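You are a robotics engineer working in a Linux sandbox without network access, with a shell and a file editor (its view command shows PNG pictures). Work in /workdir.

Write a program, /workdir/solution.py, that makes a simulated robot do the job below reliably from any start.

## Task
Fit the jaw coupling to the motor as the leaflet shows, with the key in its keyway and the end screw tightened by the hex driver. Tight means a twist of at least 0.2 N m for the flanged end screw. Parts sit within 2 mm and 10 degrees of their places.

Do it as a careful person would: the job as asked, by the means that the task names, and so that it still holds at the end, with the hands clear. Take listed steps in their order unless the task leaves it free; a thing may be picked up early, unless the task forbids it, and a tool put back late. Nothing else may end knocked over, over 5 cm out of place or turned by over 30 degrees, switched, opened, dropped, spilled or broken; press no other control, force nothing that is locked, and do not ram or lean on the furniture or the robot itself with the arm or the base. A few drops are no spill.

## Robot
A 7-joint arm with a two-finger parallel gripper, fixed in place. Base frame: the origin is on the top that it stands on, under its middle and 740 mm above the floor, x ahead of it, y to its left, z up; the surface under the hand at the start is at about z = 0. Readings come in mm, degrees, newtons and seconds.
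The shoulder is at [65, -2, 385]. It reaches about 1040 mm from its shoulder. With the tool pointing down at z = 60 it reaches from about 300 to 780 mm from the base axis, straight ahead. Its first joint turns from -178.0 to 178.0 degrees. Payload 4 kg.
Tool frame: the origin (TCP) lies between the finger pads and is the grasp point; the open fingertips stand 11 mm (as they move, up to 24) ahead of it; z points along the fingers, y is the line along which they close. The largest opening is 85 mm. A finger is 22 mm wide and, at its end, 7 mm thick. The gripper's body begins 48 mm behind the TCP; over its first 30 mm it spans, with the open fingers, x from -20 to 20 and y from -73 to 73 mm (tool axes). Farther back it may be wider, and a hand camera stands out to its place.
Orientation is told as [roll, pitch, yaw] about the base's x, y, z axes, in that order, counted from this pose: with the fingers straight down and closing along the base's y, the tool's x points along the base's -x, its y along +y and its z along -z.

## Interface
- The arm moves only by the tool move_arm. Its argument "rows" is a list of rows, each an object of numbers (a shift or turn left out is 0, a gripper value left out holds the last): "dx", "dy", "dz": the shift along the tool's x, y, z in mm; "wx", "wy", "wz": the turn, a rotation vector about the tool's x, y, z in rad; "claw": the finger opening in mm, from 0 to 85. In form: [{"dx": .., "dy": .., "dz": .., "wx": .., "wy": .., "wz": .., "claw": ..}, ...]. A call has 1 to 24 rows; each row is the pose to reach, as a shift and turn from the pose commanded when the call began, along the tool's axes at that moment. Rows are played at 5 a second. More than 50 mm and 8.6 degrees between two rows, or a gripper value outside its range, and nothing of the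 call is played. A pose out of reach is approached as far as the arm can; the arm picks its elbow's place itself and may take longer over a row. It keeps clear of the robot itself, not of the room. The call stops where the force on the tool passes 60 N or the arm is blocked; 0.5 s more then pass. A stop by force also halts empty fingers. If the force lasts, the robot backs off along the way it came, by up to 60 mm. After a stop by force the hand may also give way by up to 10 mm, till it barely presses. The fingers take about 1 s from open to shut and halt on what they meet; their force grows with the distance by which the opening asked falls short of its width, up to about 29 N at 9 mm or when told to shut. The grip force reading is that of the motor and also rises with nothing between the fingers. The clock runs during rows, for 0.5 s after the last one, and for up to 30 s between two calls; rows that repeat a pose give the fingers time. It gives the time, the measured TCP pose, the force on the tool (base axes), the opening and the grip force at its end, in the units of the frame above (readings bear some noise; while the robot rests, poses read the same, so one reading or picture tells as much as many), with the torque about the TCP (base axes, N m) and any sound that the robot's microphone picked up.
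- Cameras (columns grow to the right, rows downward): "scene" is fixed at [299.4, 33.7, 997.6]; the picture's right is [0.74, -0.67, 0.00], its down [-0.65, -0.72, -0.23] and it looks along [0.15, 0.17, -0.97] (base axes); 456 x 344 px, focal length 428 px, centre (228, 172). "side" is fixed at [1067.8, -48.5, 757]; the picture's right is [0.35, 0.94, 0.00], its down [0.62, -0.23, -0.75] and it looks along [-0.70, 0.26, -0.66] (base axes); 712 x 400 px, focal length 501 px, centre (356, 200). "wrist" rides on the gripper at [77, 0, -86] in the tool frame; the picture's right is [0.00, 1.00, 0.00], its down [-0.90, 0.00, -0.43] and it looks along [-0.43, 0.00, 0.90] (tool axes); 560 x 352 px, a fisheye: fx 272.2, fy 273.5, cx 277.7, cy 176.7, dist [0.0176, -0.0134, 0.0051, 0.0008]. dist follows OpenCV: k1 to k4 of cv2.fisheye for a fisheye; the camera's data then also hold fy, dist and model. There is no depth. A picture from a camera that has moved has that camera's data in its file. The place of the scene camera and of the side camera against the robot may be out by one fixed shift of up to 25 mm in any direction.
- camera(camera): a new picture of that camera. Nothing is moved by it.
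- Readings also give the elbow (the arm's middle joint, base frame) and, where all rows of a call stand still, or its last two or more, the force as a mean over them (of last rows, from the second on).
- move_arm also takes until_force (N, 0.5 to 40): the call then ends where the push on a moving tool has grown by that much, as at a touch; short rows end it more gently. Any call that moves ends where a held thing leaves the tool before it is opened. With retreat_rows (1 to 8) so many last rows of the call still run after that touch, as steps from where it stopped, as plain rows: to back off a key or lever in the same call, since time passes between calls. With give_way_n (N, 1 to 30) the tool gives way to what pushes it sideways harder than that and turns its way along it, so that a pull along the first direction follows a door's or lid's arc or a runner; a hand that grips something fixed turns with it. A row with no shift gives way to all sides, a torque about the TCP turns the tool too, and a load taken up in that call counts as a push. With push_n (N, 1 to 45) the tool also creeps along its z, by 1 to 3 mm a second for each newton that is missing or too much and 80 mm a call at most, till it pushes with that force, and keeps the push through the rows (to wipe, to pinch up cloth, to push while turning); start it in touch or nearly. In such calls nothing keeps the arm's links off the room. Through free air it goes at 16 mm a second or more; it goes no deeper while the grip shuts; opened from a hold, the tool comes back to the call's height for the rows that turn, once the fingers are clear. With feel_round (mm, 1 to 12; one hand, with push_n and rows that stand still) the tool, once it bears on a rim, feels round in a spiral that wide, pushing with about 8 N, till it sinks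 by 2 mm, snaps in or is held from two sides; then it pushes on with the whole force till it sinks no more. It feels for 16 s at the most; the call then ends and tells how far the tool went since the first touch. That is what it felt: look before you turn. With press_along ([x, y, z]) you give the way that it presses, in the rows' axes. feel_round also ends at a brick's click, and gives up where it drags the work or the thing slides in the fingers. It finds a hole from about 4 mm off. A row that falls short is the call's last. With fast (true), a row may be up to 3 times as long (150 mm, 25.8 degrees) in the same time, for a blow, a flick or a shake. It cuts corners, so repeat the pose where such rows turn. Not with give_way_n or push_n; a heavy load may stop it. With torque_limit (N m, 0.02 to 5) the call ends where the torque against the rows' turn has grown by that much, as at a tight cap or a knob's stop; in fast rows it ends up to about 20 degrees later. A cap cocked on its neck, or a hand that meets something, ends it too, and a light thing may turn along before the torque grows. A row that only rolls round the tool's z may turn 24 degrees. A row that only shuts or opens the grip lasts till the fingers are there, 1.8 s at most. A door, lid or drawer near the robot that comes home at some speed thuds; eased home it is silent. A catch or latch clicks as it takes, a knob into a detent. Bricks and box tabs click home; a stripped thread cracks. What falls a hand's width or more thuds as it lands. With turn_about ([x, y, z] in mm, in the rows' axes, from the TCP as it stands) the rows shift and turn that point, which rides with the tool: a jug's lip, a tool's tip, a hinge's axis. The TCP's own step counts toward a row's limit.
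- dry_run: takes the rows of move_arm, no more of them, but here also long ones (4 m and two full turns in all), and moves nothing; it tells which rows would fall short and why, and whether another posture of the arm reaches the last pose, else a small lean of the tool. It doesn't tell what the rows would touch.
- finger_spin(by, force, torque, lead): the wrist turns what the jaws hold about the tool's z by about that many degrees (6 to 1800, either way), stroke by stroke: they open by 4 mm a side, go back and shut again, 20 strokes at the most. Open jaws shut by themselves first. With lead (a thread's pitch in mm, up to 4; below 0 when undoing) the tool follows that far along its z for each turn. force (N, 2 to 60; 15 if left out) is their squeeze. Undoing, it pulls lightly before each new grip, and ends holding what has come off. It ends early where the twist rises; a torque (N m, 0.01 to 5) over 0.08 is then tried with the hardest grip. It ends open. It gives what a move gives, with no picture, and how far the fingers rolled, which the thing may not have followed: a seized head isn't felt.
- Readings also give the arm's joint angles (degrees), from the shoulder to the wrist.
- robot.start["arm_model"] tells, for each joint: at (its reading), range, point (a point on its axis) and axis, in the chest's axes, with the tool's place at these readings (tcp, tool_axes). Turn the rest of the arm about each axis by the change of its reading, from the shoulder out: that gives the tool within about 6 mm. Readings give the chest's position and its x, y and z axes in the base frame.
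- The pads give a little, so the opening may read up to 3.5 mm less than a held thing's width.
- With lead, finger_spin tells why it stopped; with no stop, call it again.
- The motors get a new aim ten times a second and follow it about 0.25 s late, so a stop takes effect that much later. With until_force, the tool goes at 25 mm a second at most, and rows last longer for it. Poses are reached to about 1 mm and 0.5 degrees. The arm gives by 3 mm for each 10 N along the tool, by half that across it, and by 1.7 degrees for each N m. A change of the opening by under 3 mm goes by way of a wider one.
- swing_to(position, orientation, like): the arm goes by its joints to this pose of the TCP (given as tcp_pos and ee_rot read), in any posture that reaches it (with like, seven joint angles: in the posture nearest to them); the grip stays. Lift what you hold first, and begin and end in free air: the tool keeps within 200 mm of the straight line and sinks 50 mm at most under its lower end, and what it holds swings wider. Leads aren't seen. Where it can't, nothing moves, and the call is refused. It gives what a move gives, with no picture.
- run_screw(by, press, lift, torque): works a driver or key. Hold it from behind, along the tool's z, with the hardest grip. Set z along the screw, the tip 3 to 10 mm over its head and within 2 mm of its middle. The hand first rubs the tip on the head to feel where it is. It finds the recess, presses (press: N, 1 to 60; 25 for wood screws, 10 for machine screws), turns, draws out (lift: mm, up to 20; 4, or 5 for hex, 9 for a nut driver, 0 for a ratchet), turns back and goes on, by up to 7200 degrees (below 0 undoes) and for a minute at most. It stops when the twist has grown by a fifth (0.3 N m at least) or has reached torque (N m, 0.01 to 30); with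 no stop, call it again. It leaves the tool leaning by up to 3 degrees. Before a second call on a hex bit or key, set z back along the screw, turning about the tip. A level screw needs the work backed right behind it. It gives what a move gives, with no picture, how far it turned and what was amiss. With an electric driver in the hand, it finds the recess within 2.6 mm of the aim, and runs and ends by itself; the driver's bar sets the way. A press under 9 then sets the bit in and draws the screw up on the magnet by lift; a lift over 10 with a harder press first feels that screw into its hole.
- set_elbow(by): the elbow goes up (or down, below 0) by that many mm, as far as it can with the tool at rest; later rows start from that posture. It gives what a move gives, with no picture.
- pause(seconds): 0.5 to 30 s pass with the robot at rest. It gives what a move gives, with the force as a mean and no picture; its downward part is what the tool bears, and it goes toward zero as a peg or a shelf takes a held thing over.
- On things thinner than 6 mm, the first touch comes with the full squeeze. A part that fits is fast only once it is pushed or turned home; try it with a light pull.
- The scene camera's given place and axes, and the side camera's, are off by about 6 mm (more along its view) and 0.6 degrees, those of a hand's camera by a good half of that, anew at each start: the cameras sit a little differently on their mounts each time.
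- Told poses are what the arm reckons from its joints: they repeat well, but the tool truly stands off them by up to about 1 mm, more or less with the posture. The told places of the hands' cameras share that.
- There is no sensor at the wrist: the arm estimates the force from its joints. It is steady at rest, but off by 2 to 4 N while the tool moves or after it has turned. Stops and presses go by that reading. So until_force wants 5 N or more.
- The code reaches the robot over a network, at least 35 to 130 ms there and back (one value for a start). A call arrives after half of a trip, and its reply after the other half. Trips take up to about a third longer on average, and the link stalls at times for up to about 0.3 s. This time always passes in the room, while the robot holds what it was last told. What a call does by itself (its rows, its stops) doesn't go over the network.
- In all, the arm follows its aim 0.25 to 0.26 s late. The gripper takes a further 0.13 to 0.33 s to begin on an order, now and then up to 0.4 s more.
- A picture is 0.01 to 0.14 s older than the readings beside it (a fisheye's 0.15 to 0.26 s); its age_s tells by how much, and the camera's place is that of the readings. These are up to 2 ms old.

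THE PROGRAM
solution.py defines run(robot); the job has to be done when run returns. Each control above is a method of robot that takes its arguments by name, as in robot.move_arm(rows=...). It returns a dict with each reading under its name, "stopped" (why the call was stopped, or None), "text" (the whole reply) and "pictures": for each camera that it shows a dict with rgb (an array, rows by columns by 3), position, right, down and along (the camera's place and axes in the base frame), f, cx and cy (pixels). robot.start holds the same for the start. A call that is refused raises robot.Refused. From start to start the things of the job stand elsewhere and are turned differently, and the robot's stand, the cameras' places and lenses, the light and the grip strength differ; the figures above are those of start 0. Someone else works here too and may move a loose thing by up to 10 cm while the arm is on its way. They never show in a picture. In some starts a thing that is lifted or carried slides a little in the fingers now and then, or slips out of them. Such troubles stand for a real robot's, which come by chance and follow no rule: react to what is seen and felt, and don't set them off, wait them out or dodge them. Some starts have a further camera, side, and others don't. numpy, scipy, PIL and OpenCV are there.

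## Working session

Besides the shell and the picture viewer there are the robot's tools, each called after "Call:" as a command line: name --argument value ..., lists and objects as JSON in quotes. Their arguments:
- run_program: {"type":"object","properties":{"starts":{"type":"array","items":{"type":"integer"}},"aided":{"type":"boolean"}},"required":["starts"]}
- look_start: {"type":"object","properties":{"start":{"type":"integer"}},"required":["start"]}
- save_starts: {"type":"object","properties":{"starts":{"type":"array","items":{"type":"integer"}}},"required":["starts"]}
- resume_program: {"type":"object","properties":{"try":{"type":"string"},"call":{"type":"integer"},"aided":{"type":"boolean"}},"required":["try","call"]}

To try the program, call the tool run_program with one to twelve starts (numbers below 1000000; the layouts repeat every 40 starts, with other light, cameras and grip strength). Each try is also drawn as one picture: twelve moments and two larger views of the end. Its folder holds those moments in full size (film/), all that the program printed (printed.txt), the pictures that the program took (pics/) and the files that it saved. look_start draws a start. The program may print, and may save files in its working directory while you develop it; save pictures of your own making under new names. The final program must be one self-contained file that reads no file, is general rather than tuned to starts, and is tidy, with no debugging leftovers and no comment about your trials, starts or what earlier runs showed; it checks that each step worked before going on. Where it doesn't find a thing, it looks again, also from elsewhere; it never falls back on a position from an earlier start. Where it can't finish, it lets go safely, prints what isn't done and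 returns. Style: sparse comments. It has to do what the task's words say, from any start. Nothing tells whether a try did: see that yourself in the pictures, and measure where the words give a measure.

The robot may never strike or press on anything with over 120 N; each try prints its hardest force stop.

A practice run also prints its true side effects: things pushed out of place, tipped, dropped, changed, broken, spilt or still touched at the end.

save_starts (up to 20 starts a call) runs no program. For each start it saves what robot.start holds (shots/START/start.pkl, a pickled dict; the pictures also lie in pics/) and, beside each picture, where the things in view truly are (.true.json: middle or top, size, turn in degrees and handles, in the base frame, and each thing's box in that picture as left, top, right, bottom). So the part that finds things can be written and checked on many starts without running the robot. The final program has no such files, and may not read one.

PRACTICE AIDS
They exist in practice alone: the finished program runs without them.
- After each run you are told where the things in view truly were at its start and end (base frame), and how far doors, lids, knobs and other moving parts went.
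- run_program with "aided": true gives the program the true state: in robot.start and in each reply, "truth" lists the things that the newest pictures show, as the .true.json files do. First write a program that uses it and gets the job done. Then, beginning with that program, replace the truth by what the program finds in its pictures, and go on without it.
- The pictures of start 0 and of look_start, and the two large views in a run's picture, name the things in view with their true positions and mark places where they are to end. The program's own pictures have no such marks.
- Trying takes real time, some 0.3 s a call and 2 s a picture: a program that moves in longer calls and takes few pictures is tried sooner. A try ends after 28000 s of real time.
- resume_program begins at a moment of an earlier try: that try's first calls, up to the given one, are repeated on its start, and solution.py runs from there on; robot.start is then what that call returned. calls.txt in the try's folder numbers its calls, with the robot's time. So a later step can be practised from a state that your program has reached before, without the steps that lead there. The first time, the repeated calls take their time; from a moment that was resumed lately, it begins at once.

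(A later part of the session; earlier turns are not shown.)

```bash
cd /workdir/dev; cat src/0_head.py src/1_shape.py src/2_things.py src/3_view.py
```

```text
"""Fits a jaw coupling to a motor: hub, key, end screw, spider, pump hub. Units: mm, degrees, N."""
from copy import copy
from dataclasses import dataclass
from functools import lru_cache, partial
from itertools import islice, product
from typing import Callable

import cv2
import numpy as np
from scipy.ndimage import median_filter, uniform_filter
from scipy.optimize import least_squares
from scipy.spatial import ConvexHull
from scipy.spatial.distance import cdist
from scipy.spatial.transform import Rotation

X, Y, Z = np.eye(3)
inv = np.linalg.inv
norm = np.linalg.norm


class Trouble(Exception):
    """A step did not work."""


class Slip(Trouble):
    """What the hand held has left it."""


# ---------------------------------------------------------------- geometry

def wrap(angle, period=360):
    return (angle + period / 2) % period - period / 2


def heading(v):
    return np.degrees(np.arctan2(v[1], v[0]))


def radial(angle):
    a = np.radians(angle)
    return np.stack([np.cos(a), np.sin(a), 0 * a], -1)


def shift(x=0.0, y=0.0, z=0.0):
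    T = np.eye(4)
    T[:3, 3] = x, y, z
    return T


def turn(axis, angle):
    T = np.eye(4)
    T[:3, :3] = cv2.Rodrigues(np.asarray(axis, float) * np.radians(angle))[0]
    return T


def upright(x, y, z=0.0, yaw=0.0):
    return shift(x, y, z) @ turn(Z, yaw)


def nudge(x):
    return shift(*x[:3]) @ turn(x[3:6], 1)


def apply(T, points):
    return np.asarray(points, float) @ T[:3, :3].T + T[:3, 3]


def angle_between(a, b):
    return np.degrees(np.arccos(np.clip(a @ b / (norm(a) * norm(b)), -1, 1)))


def turned(A, B):
    return np.degrees(Rotation.from_matrix(A[:3, :3].T @ B[:3, :3]).magnitude())


def hand_frame(pose):
    """pose is x, y, z, yaw, tilt. The fingers close level; a positive tilt lowers the camera's side."""
    return upright(*pose[:4]) @ turn(Y, 180 - pose[4])


def hand_pose(T):
    yaw = heading(T[:3, 1]) - 90
    return np.r_[T[:3, 3], yaw, np.degrees(np.arctan2(T[:3, 2] @ radial(yaw), -T[2, 2]))]


def fingertip(width):
    """How far the fingertips stand ahead of the TCP."""
    return np.sqrt(57.15 ** 2 - (width / 2 - 5) ** 2) - 32.1


# ---------------------------------------------------------------- shapes

def box(x0, x1, y0, y1):
    return np.array([(x1, y1), (x0, y1), (x0, y0), (x1, y0)], float)


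def square(half):
    return box(-half, half, -half, half)


def polygon(radius, corners, start=0.0):
    return radius * radial(start + np.arange(corners) * 360 / corners)[:, :2]


def rotated(outline, angle):
    return np.asarray(outline, float) @ turn(Z, angle)[:2, :2].T


def at_height(outline, z):
    return np.c_[outline, np.full(len(outline), z)]


class Shape:
    """Convex pieces for hiding and for clearance, and the edges that show in a picture."""

    def __init__(self, spacing):
        self.spacing, self.skin = spacing, 0.3
        self.hulls, self.pieces, self.rounds = [], [], []
        self.points, self.edges = np.zeros((0, 3)), np.zeros((0, 6))

    def _along(self, a, b):
        a, b = np.array(a, float), np.array(b, float)
        n = int(norm(b - a) / self.spacing) + 1
        return np.c_[a + (b - a) * (np.arange(n)[:, None] + 1) / (n + 1), np.tile((b - a) / norm(b - a), (n, 1))]

    def edge(self, *corners):
        self.edges = np.vstack([self.edges] + [self._along(a, b) for a, b in zip(corners, corners[1:])])

    def rim(self, outline, z):
        self.edge(*at_height(np.vstack([outline, outline[:1]]), z))

    def circle(self, radius, z, start=0, end=360):
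        n = int(np.radians(end - start) * max(radius / self.spacing, 1.6)) + 1
        angles = start + (end - start) * (np.arange(n) + 0.5) / n
        self.edges = np.vstack([self.edges, np.c_[radius * radial(angles) + z * Z, radial(angles + 90)]])

    def solid(self, bottom, top):
        corners = np.vstack([bottom, top])
        self.hulls.append(np.unique(ConvexHull(corners).equations.round(4), axis=0))
        pairs = [*zip(bottom, top), *zip(corners, np.vstack([np.roll(bottom, 1, 0), np.roll(top, 1, 0)]))]
        self.pieces.append(np.vstack([corners] + [self._along(a, b)[:, :3] for a, b in pairs]))
        self.points = np.vstack(self.pieces)

    def prism(self, outline, low, high, show=''):
        """show names the edges that count in a picture: t(op), b(ottom), s(ides)."""
        self.solid(at_height(outline, low), at_height(outline, high))
        for z in [high] * ('t' in show) + [low] * ('b' in show):
            self.rim(outline, z)
        for x, y in outline if 's' in show else ():
            self.edge((x, y, low), (x, y, high))

    def disc(self, radius, low, high, show=''):
        self.prism(polygon(radius, 16), low, high)
        for z in [high] * ('t' in show) + [low] * ('b' in show):
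            self.circle(radius, z)
        if 's' in show:
            self.rounds.append((radius, low, high))

    def taper(self, radius, z, end_radius, end):
        self.solid(at_height(polygon(radius, 16), z), at_height(polygon(end_radius, 16), end))
        self.circle(end_radius, end)

    @property
    def middle(self):
        return Z * self.points[:, 2].max() / 2

    def distance(self, points):
        return np.min([(points @ h[:, :3].T + h[:, 3]).max(1) for h in self.hulls], axis=0)

    def hides(self, points, eye):
        hidden = np.zeros(len(points), bool)
        for h in self.hulls:
            here = points @ h[:, :3].T + h[:, 3] + self.skin
            slope = h[:, :3] @ eye + h[:, 3] + self.skin - here + 1e-9
            crossing = -here / slope
            hidden |= np.where(slope < 0, crossing, 0).max(1).clip(0) < np.where(slope > 0, crossing, 1).min(1).clip(None, 1)
        return hidden

    def seen_from(self, eye):
        edges = [self.edges]
        for radius, low, high in self.rounds:
            if norm(eye[:2]) > radius + 1:
                half = np.degrees(np.arccos(radius / norm(eye[:2])))
                for foot in radius * radial(heading(eye) + np.array([-half, half])):
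                    edges.append(self._along(foot + low * Z, foot + high * Z))
        edges = np.vstack(edges)
        return edges[~self.hides(edges[:, :3], eye)]


def clearance(shape, T, others):
    """The least distance, up to 30, between the shape at T and the others."""
    points, gap = apply(T, shape.points), 30.0
    for other, place in others:
        local = apply(inv(place), points)
        local = local[((local > other.points.min(0) - 45) & (local < other.points.max(0) + 45)).all(1)]
        if len(local):
            gap = min(gap, other.distance(local).min(), shape.distance(apply(inv(T) @ place, other.points)).min())
    return gap


@lru_cache(maxsize=None)
def hand_shape(width):
    s = Shape(9)
    pad, tip = width / 2, fingertip(width)
    for side in (1, -1):
        def slab(half, *outline):
            s.solid(*([(x, side * y, z) for y, z in outline] for x in (-half, half)))

        slab(11, (pad, tip), (pad + 7, tip), (pad + 7, tip - 38), (pad, tip - 38))
        slab(11, (pad + 7, tip - 6), (pad + 13, tip - 9), (pad + 14, tip - 38), (pad + 7, tip - 38))
        slab(20, (pad + 1, tip - 38), (pad + 27, tip - 36), (max(pad + 31, 60), tip - 55), (73 - (85 - width) * 0.1, -62),
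             (73 - (85 - width) * 0.1, -100), (6, -100), (6, -72))
    s.disc(45, -140, -75)
    s.disc(48, -350, -135)
    s.prism(box(40, 108, -17, 17), -125, -76)
    s.prism(box(35, 80, -47, 47), -190, -140)
    return s


# ---------------------------------------------------------------- the things, each upright on z = 0

SHAFT_TOP, FOOT_TOP = 143.5, 8.0


def motor_shape():
    """The keyway faces -y, away from the terminal box."""
    s = Shape(4)
    s.prism(square(65.4), 0, 6, 't')
    s.solid(at_height(square(65.4), 6), at_height(square(64), FOOT_TOP))
    s.disc(50, 6, 96)
    s.prism(box(-25, 25, 44, 72), 36, 79)
    s.prism(square(48.2), 95, 112, 't')
    s.prism(square(44.25), 112, 116.1, 't')
    s.disc(30.2, 116, 116.9, 't')
    s.disc(9.5, 117, SHAFT_TOP)
    s.circle(9.5, SHAFT_TOP, -60, 240)
    s.circle(3.2, SHAFT_TOP)
    return s


def add_jaws(s, first, root, end):
    """Three jaws that reach from the height root to the height end."""
    for k in range(3):
        middle = first + 120 * k
        corners = np.vstack([27.5 * radial(middle + np.array([-14, 14])), 17 * radial(middle + np.array([14, -14]))])
        s.prism(corners[:, :2], min(root, end), max(root, end), 's')
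        s.edge(*(corners[[1, 2, 3, 0]] + end * Z))
        s.circle(27.3, end, middle - 13, middle + 13)
        s.circle(27.4, root, middle + 14, middle + 106)


def hub_shape():
    s = Shape(2)
    s.disc(27.5, 0, 25, 'bs')
    s.circle(9.8, 25, -65, 245)
    s.edge(*at_height([(3.6, -9.2), (3.6, -12.7), (-3.6, -12.7), (-3.6, -9.2)], 25))
    add_jaws(s, 90, 25, 39)
    return s


def pump_hub_shape():
    s = Shape(2)
    s.disc(27.5, 14, 39, 'ts')
    s.circle(8.5, 39)
    add_jaws(s, 30, 14, 0)
    return s


def spider_shape():
    s = Shape(2)
    s.disc(15.2, 0, 15)
    s.circle(12.7, 15)
    arm = [(14.8, -3.8), (20.5, -5.0), (26.2, -4.8), (26.2, 4.8), (20.5, 5.0), (14.8, 3.8)]
    for k in range(6):
        s.prism(rotated(arm, 60 * k), 0, 15)
        for z in (0, 15):
            s.edge(*at_height(rotated(arm, 60 * k), z))
    return s


def key_shape():
    """The sides mirror the bench, so the top counts threefold."""
    s = Shape(1.2)
    s.prism(square(3), 0, 24, 'tbs')
    for _ in range(2):
        s.rim(square(3), 24)
    return s


def screw_shape():
    s = Shape(1.5)
    s.disc(3, 0, 15, 'bs')
    s.disc(12, 15, 16.5, 't')
    s.disc(5, 16.5, 22.5, 'ts')
    s.circle(2.7, 22.5)
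    return s


def driver_shape():
    s = Shape(2)
    s.disc(2.7, 0, 68, 'bs')
    s.disc(11.95, 74, 129, 'tbs')
    s.taper(11.95, 74, 7.8, 68)
    s.taper(11.95, 129, 9.2, 134.3)
    return s


def stand_shape():
    s = Shape(3)
    s.prism(box(-135, 25, -22.5, 22.5), 0, 12, 't')
    s.disc(8.5, 12, 34, 'ts')
    return s


def leaflet_shape():
    """A card that leans back toward +y."""
    s = Shape(12)
    s.solid(*([(x, -100, 0), (x, 97, 0), (x, 45, 270)] for x in (-215, 215)))
    s.edge((-210, 48, 265), (-210, -96, 5), (210, -96, 5), (210, 48, 265))
    s.skin = 8
    return s


def plinth_shape():
    """The robot's own base plate and camera pole."""
    s = Shape(12)
    s.prism(box(-95, 118, -180, 220), 66, 100)
    s.prism(polygon(32, 8) + [-55, 190], 100, 700)
    s.prism(polygon(55, 8) + [60, 0], 100, 400)
    return s


MOTOR, LEAFLET, PLINTH, STAND = motor_shape(), leaflet_shape(), plinth_shape(), stand_shape()
HUB, KEY, SCREW, SPIDER, PUMP, DRIVER = hub_shape(), key_shape(), screw_shape(), spider_shape(), pump_hub_shape(), driver_shape()
DRIVER_TIP = Shape(0.5)
DRIVER_TIP.disc(2.6, 0, 10, 'bs')
ELBOW_ROOM = Shape(12)
ELBOW_ROOM.solid(at_height(polygon(55, 12), 0), at_height(polygon(115, 12), 100))

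# ---------------------------------------------------------------- pictures

class View:
    """One picture of the wrist camera, with the hand's pose and opening at that moment."""

    def __init__(self, picture, hand, width, mount):
        self.hand, self.width = hand, width
        axes = np.array([picture['right'], picture['down'], picture['along']], float).T
        u, _, vt = np.linalg.svd(axes)
        self.told = shift(*picture['position'])
        self.told[:3, :3] = u @ vt
        self.remount(mount)
        self.focal = np.array([picture['f'], picture.get('fy', picture['f'])])
        self.centre = np.array([picture['cx'], picture['cy']])
        self.dist = picture.get('dist') if picture.get('model') == 'fisheye' else None
        rgb = np.asarray(picture['rgb'], np.float32)
        rgb = cv2.GaussianBlur(rgb, (0, 0), 0.7)
        self.planes = rgb @ np.float32([[0.33, 0.33, 0.33], [0, 1, -1], [0.8, -0.8, 0]]).T
        self.light = cv2.GaussianBlur(self.planes[..., 0], (0, 0), 2) + 40
        gx, gy = (cv2.Sobel(self.planes, -1, *d, scale=1 / 8) / self.light[..., None] for d in ((1, 0), (0, 1)))
        self.tensor = np.dstack([(gx * gx).sum(2), (gx * gy).sum(2), (gy * gy).sum(2)])
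        self.colours = self._colours(np.log(rgb + 12))
        around = cv2.medianBlur(rgb.round().astype(np.uint8), 17) + np.float32(12)
        self.colours['speck'] = (norm(np.log((rgb + 12) / around), axis=2) / 0.3).clip(0, 1)
        self.clear = self._clear()

    def remount(self, mount):
        self.camera = self.told @ nudge(mount)
        self.eye = self.camera[:3, 3]

    def project(self, points):
        q = (np.asarray(points, float) - self.eye) @ self.camera[:3, :3]
        r = np.hypot(q[..., 0], q[..., 1]) + 1e-9
        t = np.arctan2(r, q[..., 2])
        if self.dist is None:
            d = np.tan(np.minimum(t, 1.5))
        else:
            d = t * np.polyval([*self.dist[::-1], 1], np.minimum(t, 1.3) ** 2)
        return q[..., :2] * (d / r)[..., None] * self.focal + self.centre

    @staticmethod
    def _colours(log):
        """How much each pixel looks like each colour, judged against the wood of the bench."""
        red, green, blue = np.moveaxis(log, 2, 0)
        warm, yellow = red - green, green - blue
        lit = (green > 4.3) & (warm > 0.05)
        count, bins = np.histogram(yellow[lit], 50, (0.2, 0.7))
        count = np.convolve(count, [1, 2, 3, 2, 1], 'same')
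        level = bins[np.flatnonzero(count >= 0.4 * count.max())[-1]] - 0.02
        wood = lit & (abs(yellow - level) < 0.05)
        if wood.sum() < 500:
            wood, level = lit, 0.36
        yellow = yellow - level
        warm, light = warm - np.median(warm[wood]), green - np.median(green[wood])

        def ramp(v, low, high):
            return np.clip((v - low) / (high - low), 0, 1).astype(np.float32)

        hot = ramp(warm, 0.18, 0.32)
        cold = ramp(-yellow, 0.42, 0.56)
        pale = ramp(-yellow, 0.07, 0.17)
        dark = ramp(-light, 0.55, 0.85) * (1 - hot) * (1 - cold)
        return {'red': hot * ramp(warm * 0.3 - yellow, 0.0, 0.15), 'orange': hot * ramp(yellow, 0.0, 0.15), 'blue': cold,
                'dark': dark, 'grey': pale * (1 - hot) * (1 - cold),
                'wood': (1 - pale) * (1 - hot) * ramp(light, -1.1, -0.8)}

    def _clear(self):
        clear = np.zeros_like(self.light)
        cv2.circle(clear, tuple(map(int, self.centre)), int(self.focal[0]), 1, -1)
        clear[:3] = clear[-16:] = clear[:, :3] = clear[:, -3:] = 0
        return self.without(clear, [apply(self.hand, p) for p in hand_shape(round(self.width)).pieces[:6]])

    def without(self, mask, pieces):
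        mask = mask.copy()
        for points in pieces:
            points = points[(points - self.eye) @ self.camera[:3, 2] > 0]
            if len(points):
                cv2.fillPoly(mask, [cv2.convexHull(self.project(points).round().astype(np.int32))], 0)
        return cv2.erode(mask, np.ones((5, 5)))

    def shows(self, uv):
        """Whether these pixels lie in the picture and beside the gripper."""
        return self.sample(self.clear, uv) > 0.99

    @staticmethod
    def sample(image, uv):
        flat = uv.reshape(-1, 2).astype(np.float32)
        grid = np.resize(flat, (len(flat) // 1000 + 1, 1000, 2))
        out = cv2.remap(image, grid, None, cv2.INTER_LINEAR, borderMode=cv2.BORDER_REPLICATE)
        return out.reshape(-1, *image.shape[2:])[:len(flat)].reshape(*uv.shape[:-1], *image.shape[2:])

    def trace(self, edges, T):
        """Pixels and unit normals of edges, for one pose T or a stack of them."""
        R, t = np.swapaxes(T[..., :3, :3], -1, -2), T[..., None, :3, 3]
        uv = self.project(edges[:, :3] @ R + t)
        along = self.project((edges[:, :3] + 0.2 * edges[:, 3:]) @ R + t) - uv
        return uv, along[..., ::-1] * [-1, 1] / (norm(along, axis=-1, keepdims=True) + 1e-9)

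    def edges_of(self, shape, T, others=()):
        edges = shape.seen_from(apply(inv(T), self.eye))
        points = apply(T, edges[:, :3])
        ok = self.shows(self.project(points))
        for other, place in others:
            ok &= ~other.hides(apply(inv(place), points), apply(inv(place), self.eye))
        return edges[ok]

    def support(self, edges, T):
        """From 0 to 1 for each edge point: how clearly the picture has an edge there, running that way."""
        uv, n = self.trace(edges, T)
        return self.clarity(self.sample(self.tensor, uv), n)

    @staticmethod
    def clarity(tensor, n):
        xx, xy, yy = np.moveaxis(tensor, -1, 0)
        across = xx * n[..., 0] ** 2 + 2 * xy * n[..., 0] * n[..., 1] + yy * n[..., 1] ** 2
        clean = (2 * across - xx - yy).clip(0) ** 2 / (xx + yy + 1e-9)
        return clean / (clean + 0.022 ** 2)

    def match(self, edges, T, reach):
        """The picture's edge nearest to each edge point: its pixel, normal and weight."""
        uv, n = self.trace(edges, T)
        steps = np.arange(-reach - 1, reach + 1.1, 0.25)
        lines = uv[:, None] + steps[:, None] * n[:, None]
        profile = sum(self.sample(self.planes, lines + k * n[:, None, ::-1] * [1, -1]) for k in (-1, 0, 1)) / 3
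        slope = norm(profile[:, 4:] - profile[:, :-4], axis=2) / self.sample(self.light, uv)[:, None]
        middle, steps = slope[:, 2:-2], steps[4:-4]
        peak = (middle >= slope[:, 1:-3]) & (middle >= slope[:, 3:-1])
        value = peak * np.sqrt(middle) * np.exp(-0.5 * (steps / reach) ** 2)
        best, rows = value.argmax(1), np.arange(len(uv))
        left, top, right = (slope[rows, best + k] for k in (0, 2, 4))
        offset = steps[best] + (0.25 * (right - left) / (2 * top - left - right + 1e-6)).clip(-0.25, 0.25)
        return uv + offset[:, None] * n, n, (value[rows, best] > 0) * ((top - 0.012) / 0.04).clip(0, 1)

    def novelty(self, before, points):
        """From 0 to 1 for each pixel: how much it has changed since a view of those points from nearly the same place."""
        warp = np.linalg.lstsq(np.c_[before.project(points), np.ones(len(points))], self.project(points), rcond=None)[0]
        old, near = cv2.warpAffine(before.planes, warp.T, self.light.shape[::-1]), np.ones((3, 3))
        gain = median_filter((self.planes[::8, ::8, 0] + 1) / (old[::8, ::8, 0] + 1), 15)
        old *= cv2.resize(gain, old.shape[1::-1])[..., None]
        beyond = np.maximum(self.planes - cv2.dilate(old, near), cv2.erode(old, near) - self.planes).clip(0)
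        changed = ((norm(beyond, axis=2) / self.light - 0.03) / 0.06).clip(0, 1)
        return cv2.dilate(changed, np.ones((5, 5))) * self.clear

    def only(self, weights):
        """This view with its edges weighed pixel by pixel."""
        view = copy(self)
        view.tensor = self.tensor * np.float32(weights[..., None] ** 2)
        return view


def fit(shape, views, place, spread, reaches=(3, 2, 1.5, 1.2), others=()):
    """The parameters x, near zero by about spread, for which the shape at place(x, view) lies on the views' edges."""
    spread = np.array(spread, float)
    x = np.zeros(len(spread))
    for reach in reaches:
        seen = [(v, e, v.match(e, place(x, v), reach)) for v in views if len(e := v.edges_of(shape, place(x, v), others))]
        if not seen:
            break

        def misses(x):
            return np.concatenate([((v.project(apply(place(x, v), e[:, :3])) - m[0]) * m[1]).sum(1) for v, e, m in seen])

        r = misses(x)
        trust = np.concatenate([m[2] * 40 / max(m[2].sum(), 40) for _, _, m in seen])
        J = np.stack([misses(x + d) - r for d in np.eye(len(x)) * 0.01], 1) / 0.01
        for _ in range(4):
            w = trust / (1 + (r / (0.4 * reach)) ** 2) ** 2
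            step = np.linalg.solve(J.T @ (J * w[:, None]) + np.diag(spread ** -2), -J.T @ (w * r) - x / spread ** 2)
            x, r = x + step, r + J @ step
    return x


def agreement(shape, views, poses, others=()):
    """The mean support of the shape's edges, for each of a stack of poses that are all near the first."""
    total, count = np.zeros(len(poses)), 0
    for v in views:
        edges = v.edges_of(shape, poses[0], others)
        if len(edges):
            total, count = total + v.support(edges, poses).sum(1), count + len(edges)
    return total / max(count, 8)


def scan(shape, views, T, span, step, yaws=(0,), others=()):
    """The best of the poses on a level grid round T and at those turns about the vertical, with its agreement."""
    ticks = np.r_[0, np.arange(step, span + 1e-6, step), -np.arange(step, span + 1e-6, step)]
    best = (-1, T)
    for yaw in yaws:
        poses = np.tile(turn(Z, yaw) @ T, (len(ticks) ** 2, 1, 1))
        poses[:, :3, 3] = T[:3, 3] + [(x, y, 0) for x, y in product(ticks, ticks)]
        score = agreement(shape, views, poses, others)
        if score.max() > best[0]:
            best = score.max(), poses[score.argmax()]
    return best


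def slid(T, x, y, yaw=0.0, z=0.0):
    """T moved along the bench and turned about its own upright."""
    return upright(*(T[:3, 3] + [x, y, z]), yaw) @ shift(*-T[:3, 3]) @ T
```

```bash
cd /workdir/dev; cat src/4_find.py src/5_arm.py
```

```text
# ---------------------------------------------------------------- finding things

class Plan:
    """A patch of the bench seen from above: what the views show on level planes over it, known things left out."""

    def __init__(self, views, centre, half, step, others=()):
        self.views, self.step = views, step
        ticks = np.arange(-half, half + step / 2, step)
        self.xy = np.stack(np.meshgrid(ticks, ticks), -1) + centre[:2]
        self.masks = [v.without(v.clear, [apply(T, p) for shape, T in others for p in shape.pieces]) for v in views]
        self.pixels = {}

    def mean(self, colour, z, kernel):
        """The mean of a colour under the kernel round each spot, over the views that show it."""
        if z not in self.pixels:
            points = np.dstack([self.xy, np.full(self.xy.shape[:2], z)])
            pixels = [v.project(points).astype(np.float32) for v in self.views]
            self.pixels[z] = [(uv, View.sample(mask, uv)) for mask, uv in zip(self.masks, pixels)]
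        total = sum(View.sample(v.colours[colour], uv) * ok for v, (uv, ok) in zip(self.views, self.pixels[z]))
        count = sum(ok for _, ok in self.pixels[z])
        kernel = (kernel / kernel.sum()).astype(np.float32)
        total, count = (cv2.filter2D(a, -1, kernel, borderType=cv2.BORDER_CONSTANT) for a in (total, count))
        return total.clip(0) / np.maximum(count, 0.2 * len(self.views) + 0.4)

    def offsets(self, reach):
        n = int(reach / self.step) + 1
        return np.mgrid[-n:n + 1, -n:n + 1][::-1].transpose(1, 2, 0) * self.step

    def ring(self, colour, z, inner, outer):
        r = norm(self.offsets(outer), axis=-1)
        return self.mean(colour, z, (r >= inner) & (r <= outer))

    def patch(self, colour, z, outline, yaw):
        local = rotated(self.offsets(norm(outline, axis=1).max()), -yaw)
        return self.mean(colour, z, ((local >= outline.min(0)) & (local <= outline.max(0))).all(-1))

    def peaks(self, score, apart, least, most=4):
        score, found = score.copy(), []
        while len(found) < most and score.max() > least:
            at = np.unravel_index(score.argmax(), score.shape)
            found.append((float(score[at]), self.xy[at]))
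            score[norm(self.xy - self.xy[at], axis=-1) < apart] = 0
        return found


def motor_spots(views, centre):
    plan = Plan(views, centre, 450, 5)
    score = plan.ring('grey', 116, 0, 44) * (1 - plan.ring('wood', 8, 0, 58)) * plan.ring('wood', 50, 105, 130) ** 2
    return plan.peaks(score, 80, 0.25)


def bare_spots(views, centre):
    plan = Plan(views, centre, 500, 10)
    return plan.xy[plan.ring('wood', 0, 0, 70) > 0.9]


def find_leaflet(views, centre, others):
    plan, best = Plan(views, centre, 600, 8, others), (0.3, None)
    for yaw in range(0, 360, 6):
        card = plan.patch('grey', 0, box(-205, 205, -90, -40), yaw) * plan.patch('grey', 100, box(-205, 205, -45, -20), yaw)
        beside = sum(plan.patch('wood', 0, box(x - 20, x + 20, -110, -60), yaw) for x in (-240, 240))
        score = card * plan.patch('wood', 0, box(-205, 205, -135, -103), yaw) * (beside + 0.5) / 2.5
        for value, xy in plan.peaks(score, 1, best[0], 1):
            best = value, upright(*xy, 0, yaw)
    if best[1] is None:
        return None
    T = scan(LEAFLET, views, best[1], 16, 2, (0, -1.5, 1.5, -3, 3, -4.5, 4.5), others)[1]
    return slid(T, *fit(LEAFLET, views, lambda x, v: slid(T, *x), [4, 4, 2], (5, 3, 2), others))


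def find_stand(views, centre, others):
    plan, best = Plan(views, centre, 440, 4, others), (0.35, None)
    for yaw in range(0, 360, 6):
        block = plan.patch('blue', 12, box(-133, 23, -20, 20), yaw) - plan.patch('blue', 12, box(-150, 40, -37, 37), yaw) / 2
        score = block * (1 + plan.ring('blue', 34, 0, 8) / 4 + plan.ring('orange', 110, 0, 10) / 2)
        for value, xy in plan.peaks(score, 1, best[0], 1):
            best = value, upright(*xy, 0, yaw)
    if best[1] is None:
        return None
    ways = best[1], best[1] @ upright(-110, 0, 0, 180)
    T = max((scan(STAND, views, T, 6, 1.5, (-4, -2, 0, 2, 4), others) for T in ways), key=lambda r: r[0])[1]
    return slid(T, *fit(STAND, views, lambda x, v: slid(T, *x), [3, 3, 2], others=others))


def calibrate(views, motor):
    """The error of the camera's mounting, and the motor's pose, that bring the views of the motor into accord."""
    def place(x, v):
        return v.camera @ inv(v.told @ nudge(x[:6])) @ slid(motor, *x[6:])

    points, spread = MOTOR.edges[::10, :3], np.array([4, 4, 4, 0.5, 0.5, 0.5, 9, 9, 3])
    near = [(v, v.project(apply(scan(MOTOR, [v], motor, 12, 1)[1], points))) for v in views[:5]]
    rough = least_squares(lambda x: np.r_[np.ravel([v.project(apply(place(x, v), points)) - uv for v, uv in near]) / 10, x / spread],
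                          np.zeros(9)).x
    x = rough + fit(MOTOR, views, lambda x, v: place(rough + x, v), spread, (5, 3, 2, 1.5, 1.2, 1.2))
    for v in views:
        v.remount(x[:6])
    turns = [slid(motor, x[6], x[7], x[8] + a) for a in (0, 90, 180, 270)]
    terminal_box = [(side, 57, 88) for side in (-10, 0, 10)]
    return x[:6], max(turns, key=lambda T: sum(View.sample(v.colours['blue'], v.project(apply(T, terminal_box))).sum() for v in views[:5]))


def hub_look(p):
    return p.ring('grey', 25, 12, 25) * (1 - p.ring('dark', 25, 12, 25)) * p.ring('wood', 20, 38, 48)


def key_look(p):
    standing = sum(p.ring('speck', z, 0, 2.6) for z in (6, 14, 22)) / 3 * (0.3 + p.ring('grey', 24, 0, 2.6)).clip(0, 1)
    lying = p.ring('speck', 6, 0, 2.6) * p.ring('grey', 6, 0, 2.6)
    return np.maximum(standing, lying) * (1 - p.ring('grey', 10, 14, 19)) ** 3 * p.ring('wood', 10, 14, 19)


def screw_look(p):
    return np.maximum(p.ring('grey', 14, 0, 9), p.ring('dark', 14, 0, 9)) * p.ring('wood', 14, 17, 25) ** 2


def spider_look(p):
    return 1.4 * p.ring('red', 15, 12, 24) * (1 - p.ring('red', 15, 0, 9)) * p.ring('wood', 10, 32, 42)


def pump_look(p):
    return p.ring('dark', 39, 10, 25) * p.ring('wood', 30, 40, 50)


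def driver_look(p):
    standing = p.ring('orange', 110, 0, 9) * p.ring('orange', 85, 0, 9) * (1 - p.ring('orange', 110, 45, 60))
    lying = p.ring('orange', 14, 0, 8) * (0.6 + p.ring('orange', 14, 8, 28)).clip(0, 1) * (1 - p.ring('orange', 14, 45, 60))
    return np.maximum(standing, lying)


@dataclass(eq=False)
class Part:
    name: str
    shape: Shape
    look: Callable        # how much each spot of a Plan looks like the part
    period: int           # the turn about its axis after which it looks the same; 0 if round
    fallen: tuple         # the tilts, other than upright, at which it can rest
    grip: tuple           # height of the pinch, how far the fingertips pass it, width
    faces: range          # the directions in which the fingers may close on it
    seat: tuple = ()      # its place on the motor: y, z
    entry: float = 0.0    # height of its foot where it meets the assembly
    release: float = 0.0  # height of its foot where the fingers let go
    ease: float = 8.0     # how much they open then
    play: float = 2.6     # how far above its seat it may seem to stand


MOTOR_HUB = Part('motor hub', HUB, hub_look, 360, (90, 180), (12, 9, 54), range(15, 360, 30), (0, 119.5), 143.5, 119.5)
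SHAFT_KEY = Part('key', KEY, key_look, 90, (90,), (21, 4, 6), range(0, 360, 90), (-9.4, 119), 144.5, 138.5, 3.6, 5)
END_SCREW = Part('end screw', SCREW, screw_look, 0, (57, 141, 180), (20, 3, 9), range(0, 360, 15), (0, 135.7), 143.5, 137, 5, 5)
COUPLING_SPIDER = Part('spider', SPIDER, spider_look, 60, (90,), (11.5, 4, 53), range(0, 360, 60), (0, 144.5), 158.5, 151.5)
PUMP_HUB = Part('pump hub', PUMP, pump_look, 120, (90, 180), (25, 9, 54), range(15, 360, 30), (0, 145), 159.5, 145)
HEX_DRIVER = Part('hex driver', DRIVER, driver_look, 0, (90,), (95, 4, 23), range(0, 360, 15))
FLANGE_GRIP = 15.7, 3, 24
PARTS = MOTOR_HUB, PUMP_HUB, COUPLING_SPIDER, END_SCREW, SHAFT_KEY
REVERSIBLE = SHAFT_KEY, COUPLING_SPIDER


def tilt_of(T):
    return angle_between(T[:3, 2], Z)


def grounded(shape, T):
    """T moved so that the shape rests on the bench with its middle over the origin."""
    return shift(*-apply(T, shape.middle)[:2], -apply(T, shape.points)[:, 2].min()) @ T


def reversed_pose(shape, T):
    return T @ shift(*2 * shape.middle) @ turn(X, 180)


def right_way_up(part, T):
    return reversed_pose(part.shape, T) if part in REVERSIBLE and tilt_of(T) > 135 else T


def refine(part, views, T, others):
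    in_stand = part is HEX_DRIVER and tilt_of(T) < 20
    spread = [2, 2, 8 if part.period or 20 < tilt_of(T) < 160 else 0.01, 0.01 if in_stand else 0.6]
    return slid(T, *fit(part.shape, views, lambda x, v: slid(T, *x), spread, others=others))


def matches(part, views, xy, tilt, others, floor=0.0):
    """How well the part, resting at that tilt near xy, agrees with the views, and its pose."""
    rest = shift(z=floor) @ grounded(part.shape, turn(Y, tilt))
    if part is HEX_DRIVER:
        rest = shift(-35 * (tilt > 0), 0, 4 * (tilt == 0)) @ rest
    yaws = np.arange(0, (part.period or 1) if tilt % 180 == 0 else 180 if part in REVERSIBLE else 360, 10)
    T = max((scan(part.shape, views, upright(*xy, 0, a) @ rest, 7.5, 1.5, others=others) for a in yaws), key=lambda r: r[0])[1]
    if tilt == 90 and part in (MOTOR_HUB, PUMP_HUB):
        T = max((T @ turn(Z, spin) for spin in range(0, 120, 5)), key=lambda S: agreement(part.shape, views, S[None], others)[0])
    T = refine(part, views, T, others)
    return agreement(part.shape, views, T[None], others)[0], T


def locate(part, views, centre, half, others, known=None):
    """The part's pose within that distance of the centre, or None. known is its tilt, if it is expected at the centre itself."""
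    masks = [other for other in others if part is not HEX_DRIVER or other[0] in (LEAFLET, SPIDER)]
    plan, best = Plan(views, centre, half, 2.5, masks), (0.17, None)
    look = part.look(plan)
    spots, rests = plan.peaks(look, 20, 0.3, 3), list(zip((0, *part.fallen), (1, 0.95, 0.85, 0.8)))
    if known is not None:
        spots.insert(0, (max(look[norm(plan.xy - centre[:2], axis=-1) < 5].max(), 0.33), centre[:2]))
        rests = [(min((0, *part.fallen), key=lambda tilt: abs(tilt - known)), 1)]
    for likeness, xy in spots:
        near = sorted(views, key=lambda v: norm(v.eye[:2] - xy) - 1000 * v.shows(v.project([[*xy, 10]]))[0])[:5]
        for tilt, odds in rests:
            if likeness * odds > best[0]:
                value, T = matches(part, near, xy, tilt, others)
                best = max(best, (likeness * odds * value, T), key=lambda r: r[0])
    return best[1]


def like(part, T, old, period):
    """Of the poses that look the same as T, a whole number of periods apart, the one nearest to old."""
    same = [T @ turn(Z, a) for a in np.arange(0, 360, period or 2)]
    if part in REVERSIBLE:
        same += [reversed_pose(part.shape, S) for S in same]
    return min(same, key=lambda S: turned(S, old))


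# ---------------------------------------------------------------- finding a part that has fallen on the motor

def directions(step, most=180):
    """Pairs of tilt and heading that lie about that many degrees apart."""
    return [(tilt, yaw) for tilt in range(0, most + 1, step)
            for yaw in np.linspace(0, 360, int(360 / step * np.sin(np.radians(tilt))) + 1, endpoint=False)]


def block(centre, step, *counts):
    return centre + step * np.stack(np.meshgrid(*(np.arange(-n, n + 1) for n in counts), indexing='ij'), -1)


def changed_spots(shape, views, news, motor, former):
    """Where on the motor the views agree that something of the shape's size has changed, other than at its former place."""
    grid = block(apply(motor, 141 * Z), 3, 32, 32, 24)
    shown = np.sort([View.sample(new, v.project(grid)) for v, new in zip(views, news)], axis=0)[-3:].prod(0)
    shown[MOTOR.distance(apply(inv(motor), grid).reshape(-1, 3)).reshape(shown.shape) < -1] = 0
    size = np.ptp(shape.points, axis=0).prod() ** (1 / 3)
    score = uniform_filter(shown, round(size / 3), mode='constant') * (norm(grid - former, axis=-1) > 20 + size)
    for _ in range(5):
        if score.max() > 0.15:
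            spot = grid[np.unravel_index(score.argmax(), score.shape)]
            score[norm(grid - spot, axis=-1) < 15 + size / 2] = 0
            yield spot


def vote(part, views, news, spot):
    """The poses near the spot, at any tilt, in which the part's edges meet the most new edges of the views."""
    shape, step, slack = part.shape, 1.5, 10
    reach = int(norm(shape.points - shape.middle, axis=1).max() / step) + 2
    grid = block(spot, step, *[reach + slack] * 3)
    ways = np.array([(turn(Z, yaw) @ turn(Y, tilt))[:3, 2] for tilt, yaw in directions(22, 90)])
    evidence = np.zeros((len(ways), *grid.shape[:3]), np.float32)
    for v, new in zip(views, news):
        uv = v.project(grid)
        for volume, normal in zip(evidence, v.trace(np.c_[0 * ways, ways], shift(*spot))[1]):
            volume += View.sample(cv2.dilate(v.clarity(v.tensor, np.float32(normal)) * new, np.ones((3, 3))), uv) / len(views)
    found, n = [], 2 * slack + 1
    for tilt, spin in product(range(0, 181, 10), range(0, min(part.period, 120) or 1, 10)):
        lean = turn(Y, tilt) @ turn(Z, spin) @ shift(*-shape.middle)
        edges = shape.seen_from(apply(inv(lean), 200 * Z))
        some = edges[::len(edges) // 70 + 1]
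        for T in (turn(Z, yaw) @ lean for t, yaw in directions(10, 90 if part in REVERSIBLE else 180) if t == tilt):
            cells = (apply(T, some[:, :3]) / step).round().astype(int) + reach
            kinds = abs(some[:, 3:] @ T[:3, :3].T @ ways.T).argmax(1)
            total = sum(evidence[k, x:x + n, y:y + n, z:z + n] for k, (x, y, z) in zip(kinds, cells))
            offset = step * (np.array(np.unravel_index(total.argmax(), total.shape)) - slack)
            found.append(((total.max() / len(some) - 0.25) * len(edges), shift(*spot + offset) @ T))
    return [T for _, T in sorted(found, key=lambda f: -f[0])[:12]]


def settle(part, views, T, others):
    """T fitted to the views, free to move and turn in every way."""
    def place(x, v):
        return T @ shift(*part.shape.middle) @ nudge(x) @ shift(*-part.shape.middle)

    return place(fit(part.shape, views, place, [2, 2, 2, 6, 6, 6 if part.period else 0.01], (4, 3, 2, 1.5, 1.2), others), None)


def at_foot(part, views, before, motor, others):
    """The pose of a part that has come to lie on the motor's foot or against it since the views before, or None."""
    news = [v.novelty(old, apply(motor, MOTOR.edges[:, :3])) for v, old in zip(views, before)]
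    grid = block(apply(motor, 12 * Z), 2, 55, 55, 0).reshape(-1, 3)
    local = apply(inv(motor), grid)
    sees = np.array([v.shows(v.project(grid)) & ~MOTOR.hides(local, apply(inv(motor), v.eye)) for v in views])
    shown = (sees * [View.sample(new, v.project(grid)) for v, new in zip(views, news)]).sum(0) / sees.sum(0).clip(3)
    out = abs(local[:, :2]).max(1)
    score = uniform_filter(shown.reshape(111, 111), 5).ravel() * (out < 70 + np.ptp(part.shape.points[:, 0]))
    found = [(0.3, None)]
    for _ in range(3):
        i = score.argmax()
        if score[i] > 0.25:
            near = [v.only(new) for v, new, ok in zip(views, news, sees) if ok[i]]
            floors = [FOOT_TOP] * bool(out[i] < 72) + [0.0] * bool(out[i] > 62)
            rests = [matches(part, near, grid[i, :2], tilt, others, floor) for tilt, floor in product((0, *part.fallen), floors)]
            leaning = [settle(part, near, T, others) for _, T in rests]
            found += rests + [(agreement(part.shape, near, T[None], others)[0] - 0.1, T) for T in leaning]
        score[norm(grid - grid[i], axis=1) < 20] = 0
    T = max((rated for rated in found if rated[1] is None or clearance(part.shape, rated[1], others) > -3), key=lambda rated: rated[0])[1]
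    return None if T is None else right_way_up(part, T)


def rummage(part, views, before, motor, former, others):
    """The pose of a part that has come to rest anyhow on top of the motor since the views before, or None."""
    news = [v.novelty(old, apply(motor, MOTOR.edges[:, :3])) for v, old in zip(views, before)]

    def worth(T):
        seen = [(v, new, e) for v, new in zip(views, news) if len(e := v.edges_of(part.shape, T, others))]
        return sum((v.support(e, T) * View.sample(new, v.trace(e, T)[0]) - 0.33).sum() for v, new, e in seen) / len(views)

    def buried(T):
        core = apply(T, 0.7 * part.shape.points + 0.3 * part.shape.middle)
        return (np.min([shape.distance(apply(inv(place), core)) for shape, place in others], axis=0) < -1).mean() > 0.6

    votes = [T for spot in changed_spots(part.shape, views, news, motor, former) for T in vote(part, views, news, spot)]
    poses = [T for T in (settle(part, views, T, others) for T in votes) if not buried(T)]
    poses += [settle(part, views, motor @ upright(0, *part.seat), others)] if part.seat else []
    if not poses:
        return None
    T = max(poses, key=worth)
    if part is MOTOR_HUB:
        T = max((T @ turn(Z, spin) for spin in (0, 120, 240)), key=worth)
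    return right_way_up(part, T) if worth(T) > 0.04 * len(part.shape.edges) else None

# ---------------------------------------------------------------- the arm

SHOULDER = np.array([60.0, 0.0, 385.0])
UPPER_ARM, FOREARM, HAND_LENGTH = 420.8, 314.3, 309.5
CAMERA = np.array([77.0, 0.0, -86.0])


def posture(pose):
    """Elbow, wrist and the joint angles 1, 2, 4, 5, 6, 7 with the elbow up; None out of reach."""
    T = hand_frame(pose)
    wrist = T[:3, 3] - HAND_LENGTH * T[:3, 2]
    span = wrist - SHOULDER
    reach = norm(span)
    if not 255 < reach < 722:
        return None
    j1 = heading(span)
    out, across = radial(j1), radial(j1 + 90)
    rise = np.degrees(np.arccos((UPPER_ARM ** 2 + reach ** 2 - FOREARM ** 2) / (2 * UPPER_ARM * reach)))
    j2 = angle_between(span, Z) - rise
    elbow = SHOULDER + UPPER_ARM * (out * np.sin(np.radians(j2)) + Z * np.cos(np.radians(j2)))
    fore = (wrist - elbow) / FOREARM
    hinge = np.cross(fore, T[:3, 2]) + 1e-3 * across
    side = np.sign(hinge @ across) or 1
    hinge *= side / norm(hinge)
    j5 = np.degrees(np.arctan2(np.cross(across, hinge) @ fore, across @ hinge))
    j7 = np.degrees(np.arctan2(np.cross(hinge, T[:3, 1]) @ T[:3, 2], -hinge @ T[:3, 1]))
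    joints = j1, j2, angle_between(elbow - SHOULDER, fore), j5, side * angle_between(fore, T[:3, 2]), j7
    return elbow, wrist, np.array(joints)


def reachable(pose):
    found = posture(pose)
    return found is not None and 268 < norm(found[1] - SHOULDER) < 706 and (abs(found[2]) < [105, 110, 145, 140, 112, 158]).all()


def in_reach(pose):
    """The pose, moved level toward or away from the shoulder as far as the arm's length and the bend of its wrist ask."""
    span = pose[:3] - HAND_LENGTH * hand_frame(pose)[:3, 2] - SHOULDER
    for longest in range(712, 560, -6):
        level = np.sqrt(max(np.clip(norm(span), 266, longest) ** 2 - span[2] ** 2, 1))
        moved = pose + np.r_[span[:2] * (level / norm(span[:2]) - 1), 0, 0, 0]
        if (found := posture(moved)) is None or found[2][4] < 115:
            break
    return moved


def raised(pose, by):
    return pose + [0, 0, by, 0, 0]


def backed(pose, way, by):
    return pose + np.r_[by * way, 0, 0]


def to_polar(pose):
    """Radius and bearing from the shoulder, height, yaw against the bearing, tilt."""
    bearing = heading(pose[:2] - SHOULDER[:2])
    return np.array([norm(pose[:2] - SHOULDER[:2]), bearing, pose[2], wrap(pose[3] - bearing - 180), pose[4]])


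def from_polar(p):
    return np.r_[(SHOULDER + p[0] * radial(p[1]))[:2], p[2], p[1] + p[3] + 180, p[4]]


def arc(a, b):
    """Poses from a to b round the shoulder. The wrist never passes its end stop, and turns far only with the hand nearly upright."""
    stops, poses = [to_polar(a), to_polar(b)], []
    if abs(stops[1][3] - stops[0][3]) > 30:
        stops[1:1] = [np.r_[p[:4], np.clip(p[4], -15, 15)] for p in stops]
    for p, q in zip(stops, stops[1:]):
        d = q - p
        length = norm([d[0], np.radians(d[1]) * max(p[0], q[0]), d[2]])
        n = int(np.ceil(max(length / 44, np.hypot(d[1] + d[3], d[4]) / 7.8)))
        poses += [from_polar(p + d * i / n) for i in range(1, n + 1)]
    return poses or [b]


def line(a, b, step=44, angle=7.8):
    d = np.asarray(b, float) - a
    d[3] = wrap(d[3])
    n = int(max(norm(d[:3]) / step, norm(d[3:]) / angle)) + 1
    return [a + d * i / n for i in range(1, n + 1)]


def as_rows(start, poses):
    rows, last = [], np.zeros(3)
    for pose in poses:
        T = inv(start) @ hand_frame(pose)
        short = Rotation.from_matrix(T[:3, :3]).as_rotvec()
        last = min(short, short * (1 - 2 * np.pi / max(norm(short), 1)), key=lambda w: norm(w - last))
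        rows.append(dict(zip(('dx', 'dy', 'dz', 'wx', 'wy', 'wz'), np.r_[T[:3, 3], last].tolist())))
    return rows


class Arm:
    def __init__(self, robot):
        self.robot = robot
        self.mount = np.zeros(6)
        self.note(robot.start)

    def note(self, reply):
        self.T = shift(*reply['tcp_pos'])
        self.T[:3, :3] = Rotation.from_euler('xyz', reply['ee_rot'], degrees=True).as_matrix() @ np.diag([-1, 1, -1])
        self.pose = hand_pose(self.T)
        self.width, self.joints = reply['width'], np.array(reply['joint angles'])
        self.force, self.stopped = np.array(reply['ft_force']), reply.get('stopped')

    def play(self, poses, claw=None, **options):
        """Runs through the poses; False if the arm was stopped or fell short."""
        poses = [p for a, b in zip([self.pose, *poses], poses) for p in line(a, b, 48, 8.3)]
        for i in range(0, len(poses), 24):
            rows, end = as_rows(self.T, poses[i:i + 24]), hand_frame(poses[i:i + 24][-1])
            if claw is not None:
                rows = [dict(row, claw=float(claw)) for row in rows]
            self.note(self.robot.move_arm(rows=rows, **options))
            if self.stopped or norm(self.T[:3, 3] - end[:3, 3]) > 15 or turned(self.T, end) > 4:
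                return False
        return True

    def can_follow(self, poses):
        reply = self.robot.dry_run(rows=as_rows(self.T, poses[::-(len(poses) // 24 + 1)][::-1]))
        return 'row' not in str(reply.get('would fall short'))

    def swing(self, pose):
        j1, j2, j4, j5, j6, j7 = posture(pose)[2].tolist()
        angles = Rotation.from_matrix(hand_frame(pose)[:3, :3] @ np.diag([-1, 1, -1])).as_euler('xyz', degrees=True)
        try:
            self.note(self.robot.swing_to(position=pose[:3].tolist(), orientation=angles.tolist(), like=[j1, j2, 0, j4, j5, j6, j7]))
        except self.robot.Refused:
            return False
        return True

    def unwind(self, bearing):
        """Goes up into free air and takes the usual posture there, at about that bearing."""
        self.play([in_reach(np.r_[self.pose[:2], 420, self.pose[3:]])])
        any(self.swing(from_polar([480, b, 400, 0, -13])) for b in (np.clip(bearing, -45, 45), 0, -30))

    def flipped(self):
        """Whether the shoulder or the wrist has gone over to its other side, from where it soon meets an end stop."""
        usual = posture(self.pose)
        if usual is None:
            return False
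        shoulder, wrist = usual[2][[1, 4]]
        return (shoulder > 15 and self.joints[1] < 0) or (wrist > 20 and self.joints[5] < 0 and abs(self.pose[4]) < 20)

    def claw(self, width):
        self.note(self.robot.move_arm(rows=[{'claw': float(width)}]))

    def rest(self):
        self.note(self.robot.pause(seconds=0.5))

    def look(self):
        self.rest()
        return View(self.robot.camera(camera='wrist')['pictures']['wrist'], self.T, self.width, self.mount)


def vantage(point, distance, yaw, tilt):
    """The hand pose that shows the point at that distance in the clear part of the picture."""
    aim = CAMERA + distance * np.array([-np.sin(np.radians(13)), 0, np.cos(np.radians(13))])
    return np.r_[point - hand_frame([0, 0, 0, yaw, tilt])[:3, :3] @ aim, yaw, tilt]
```

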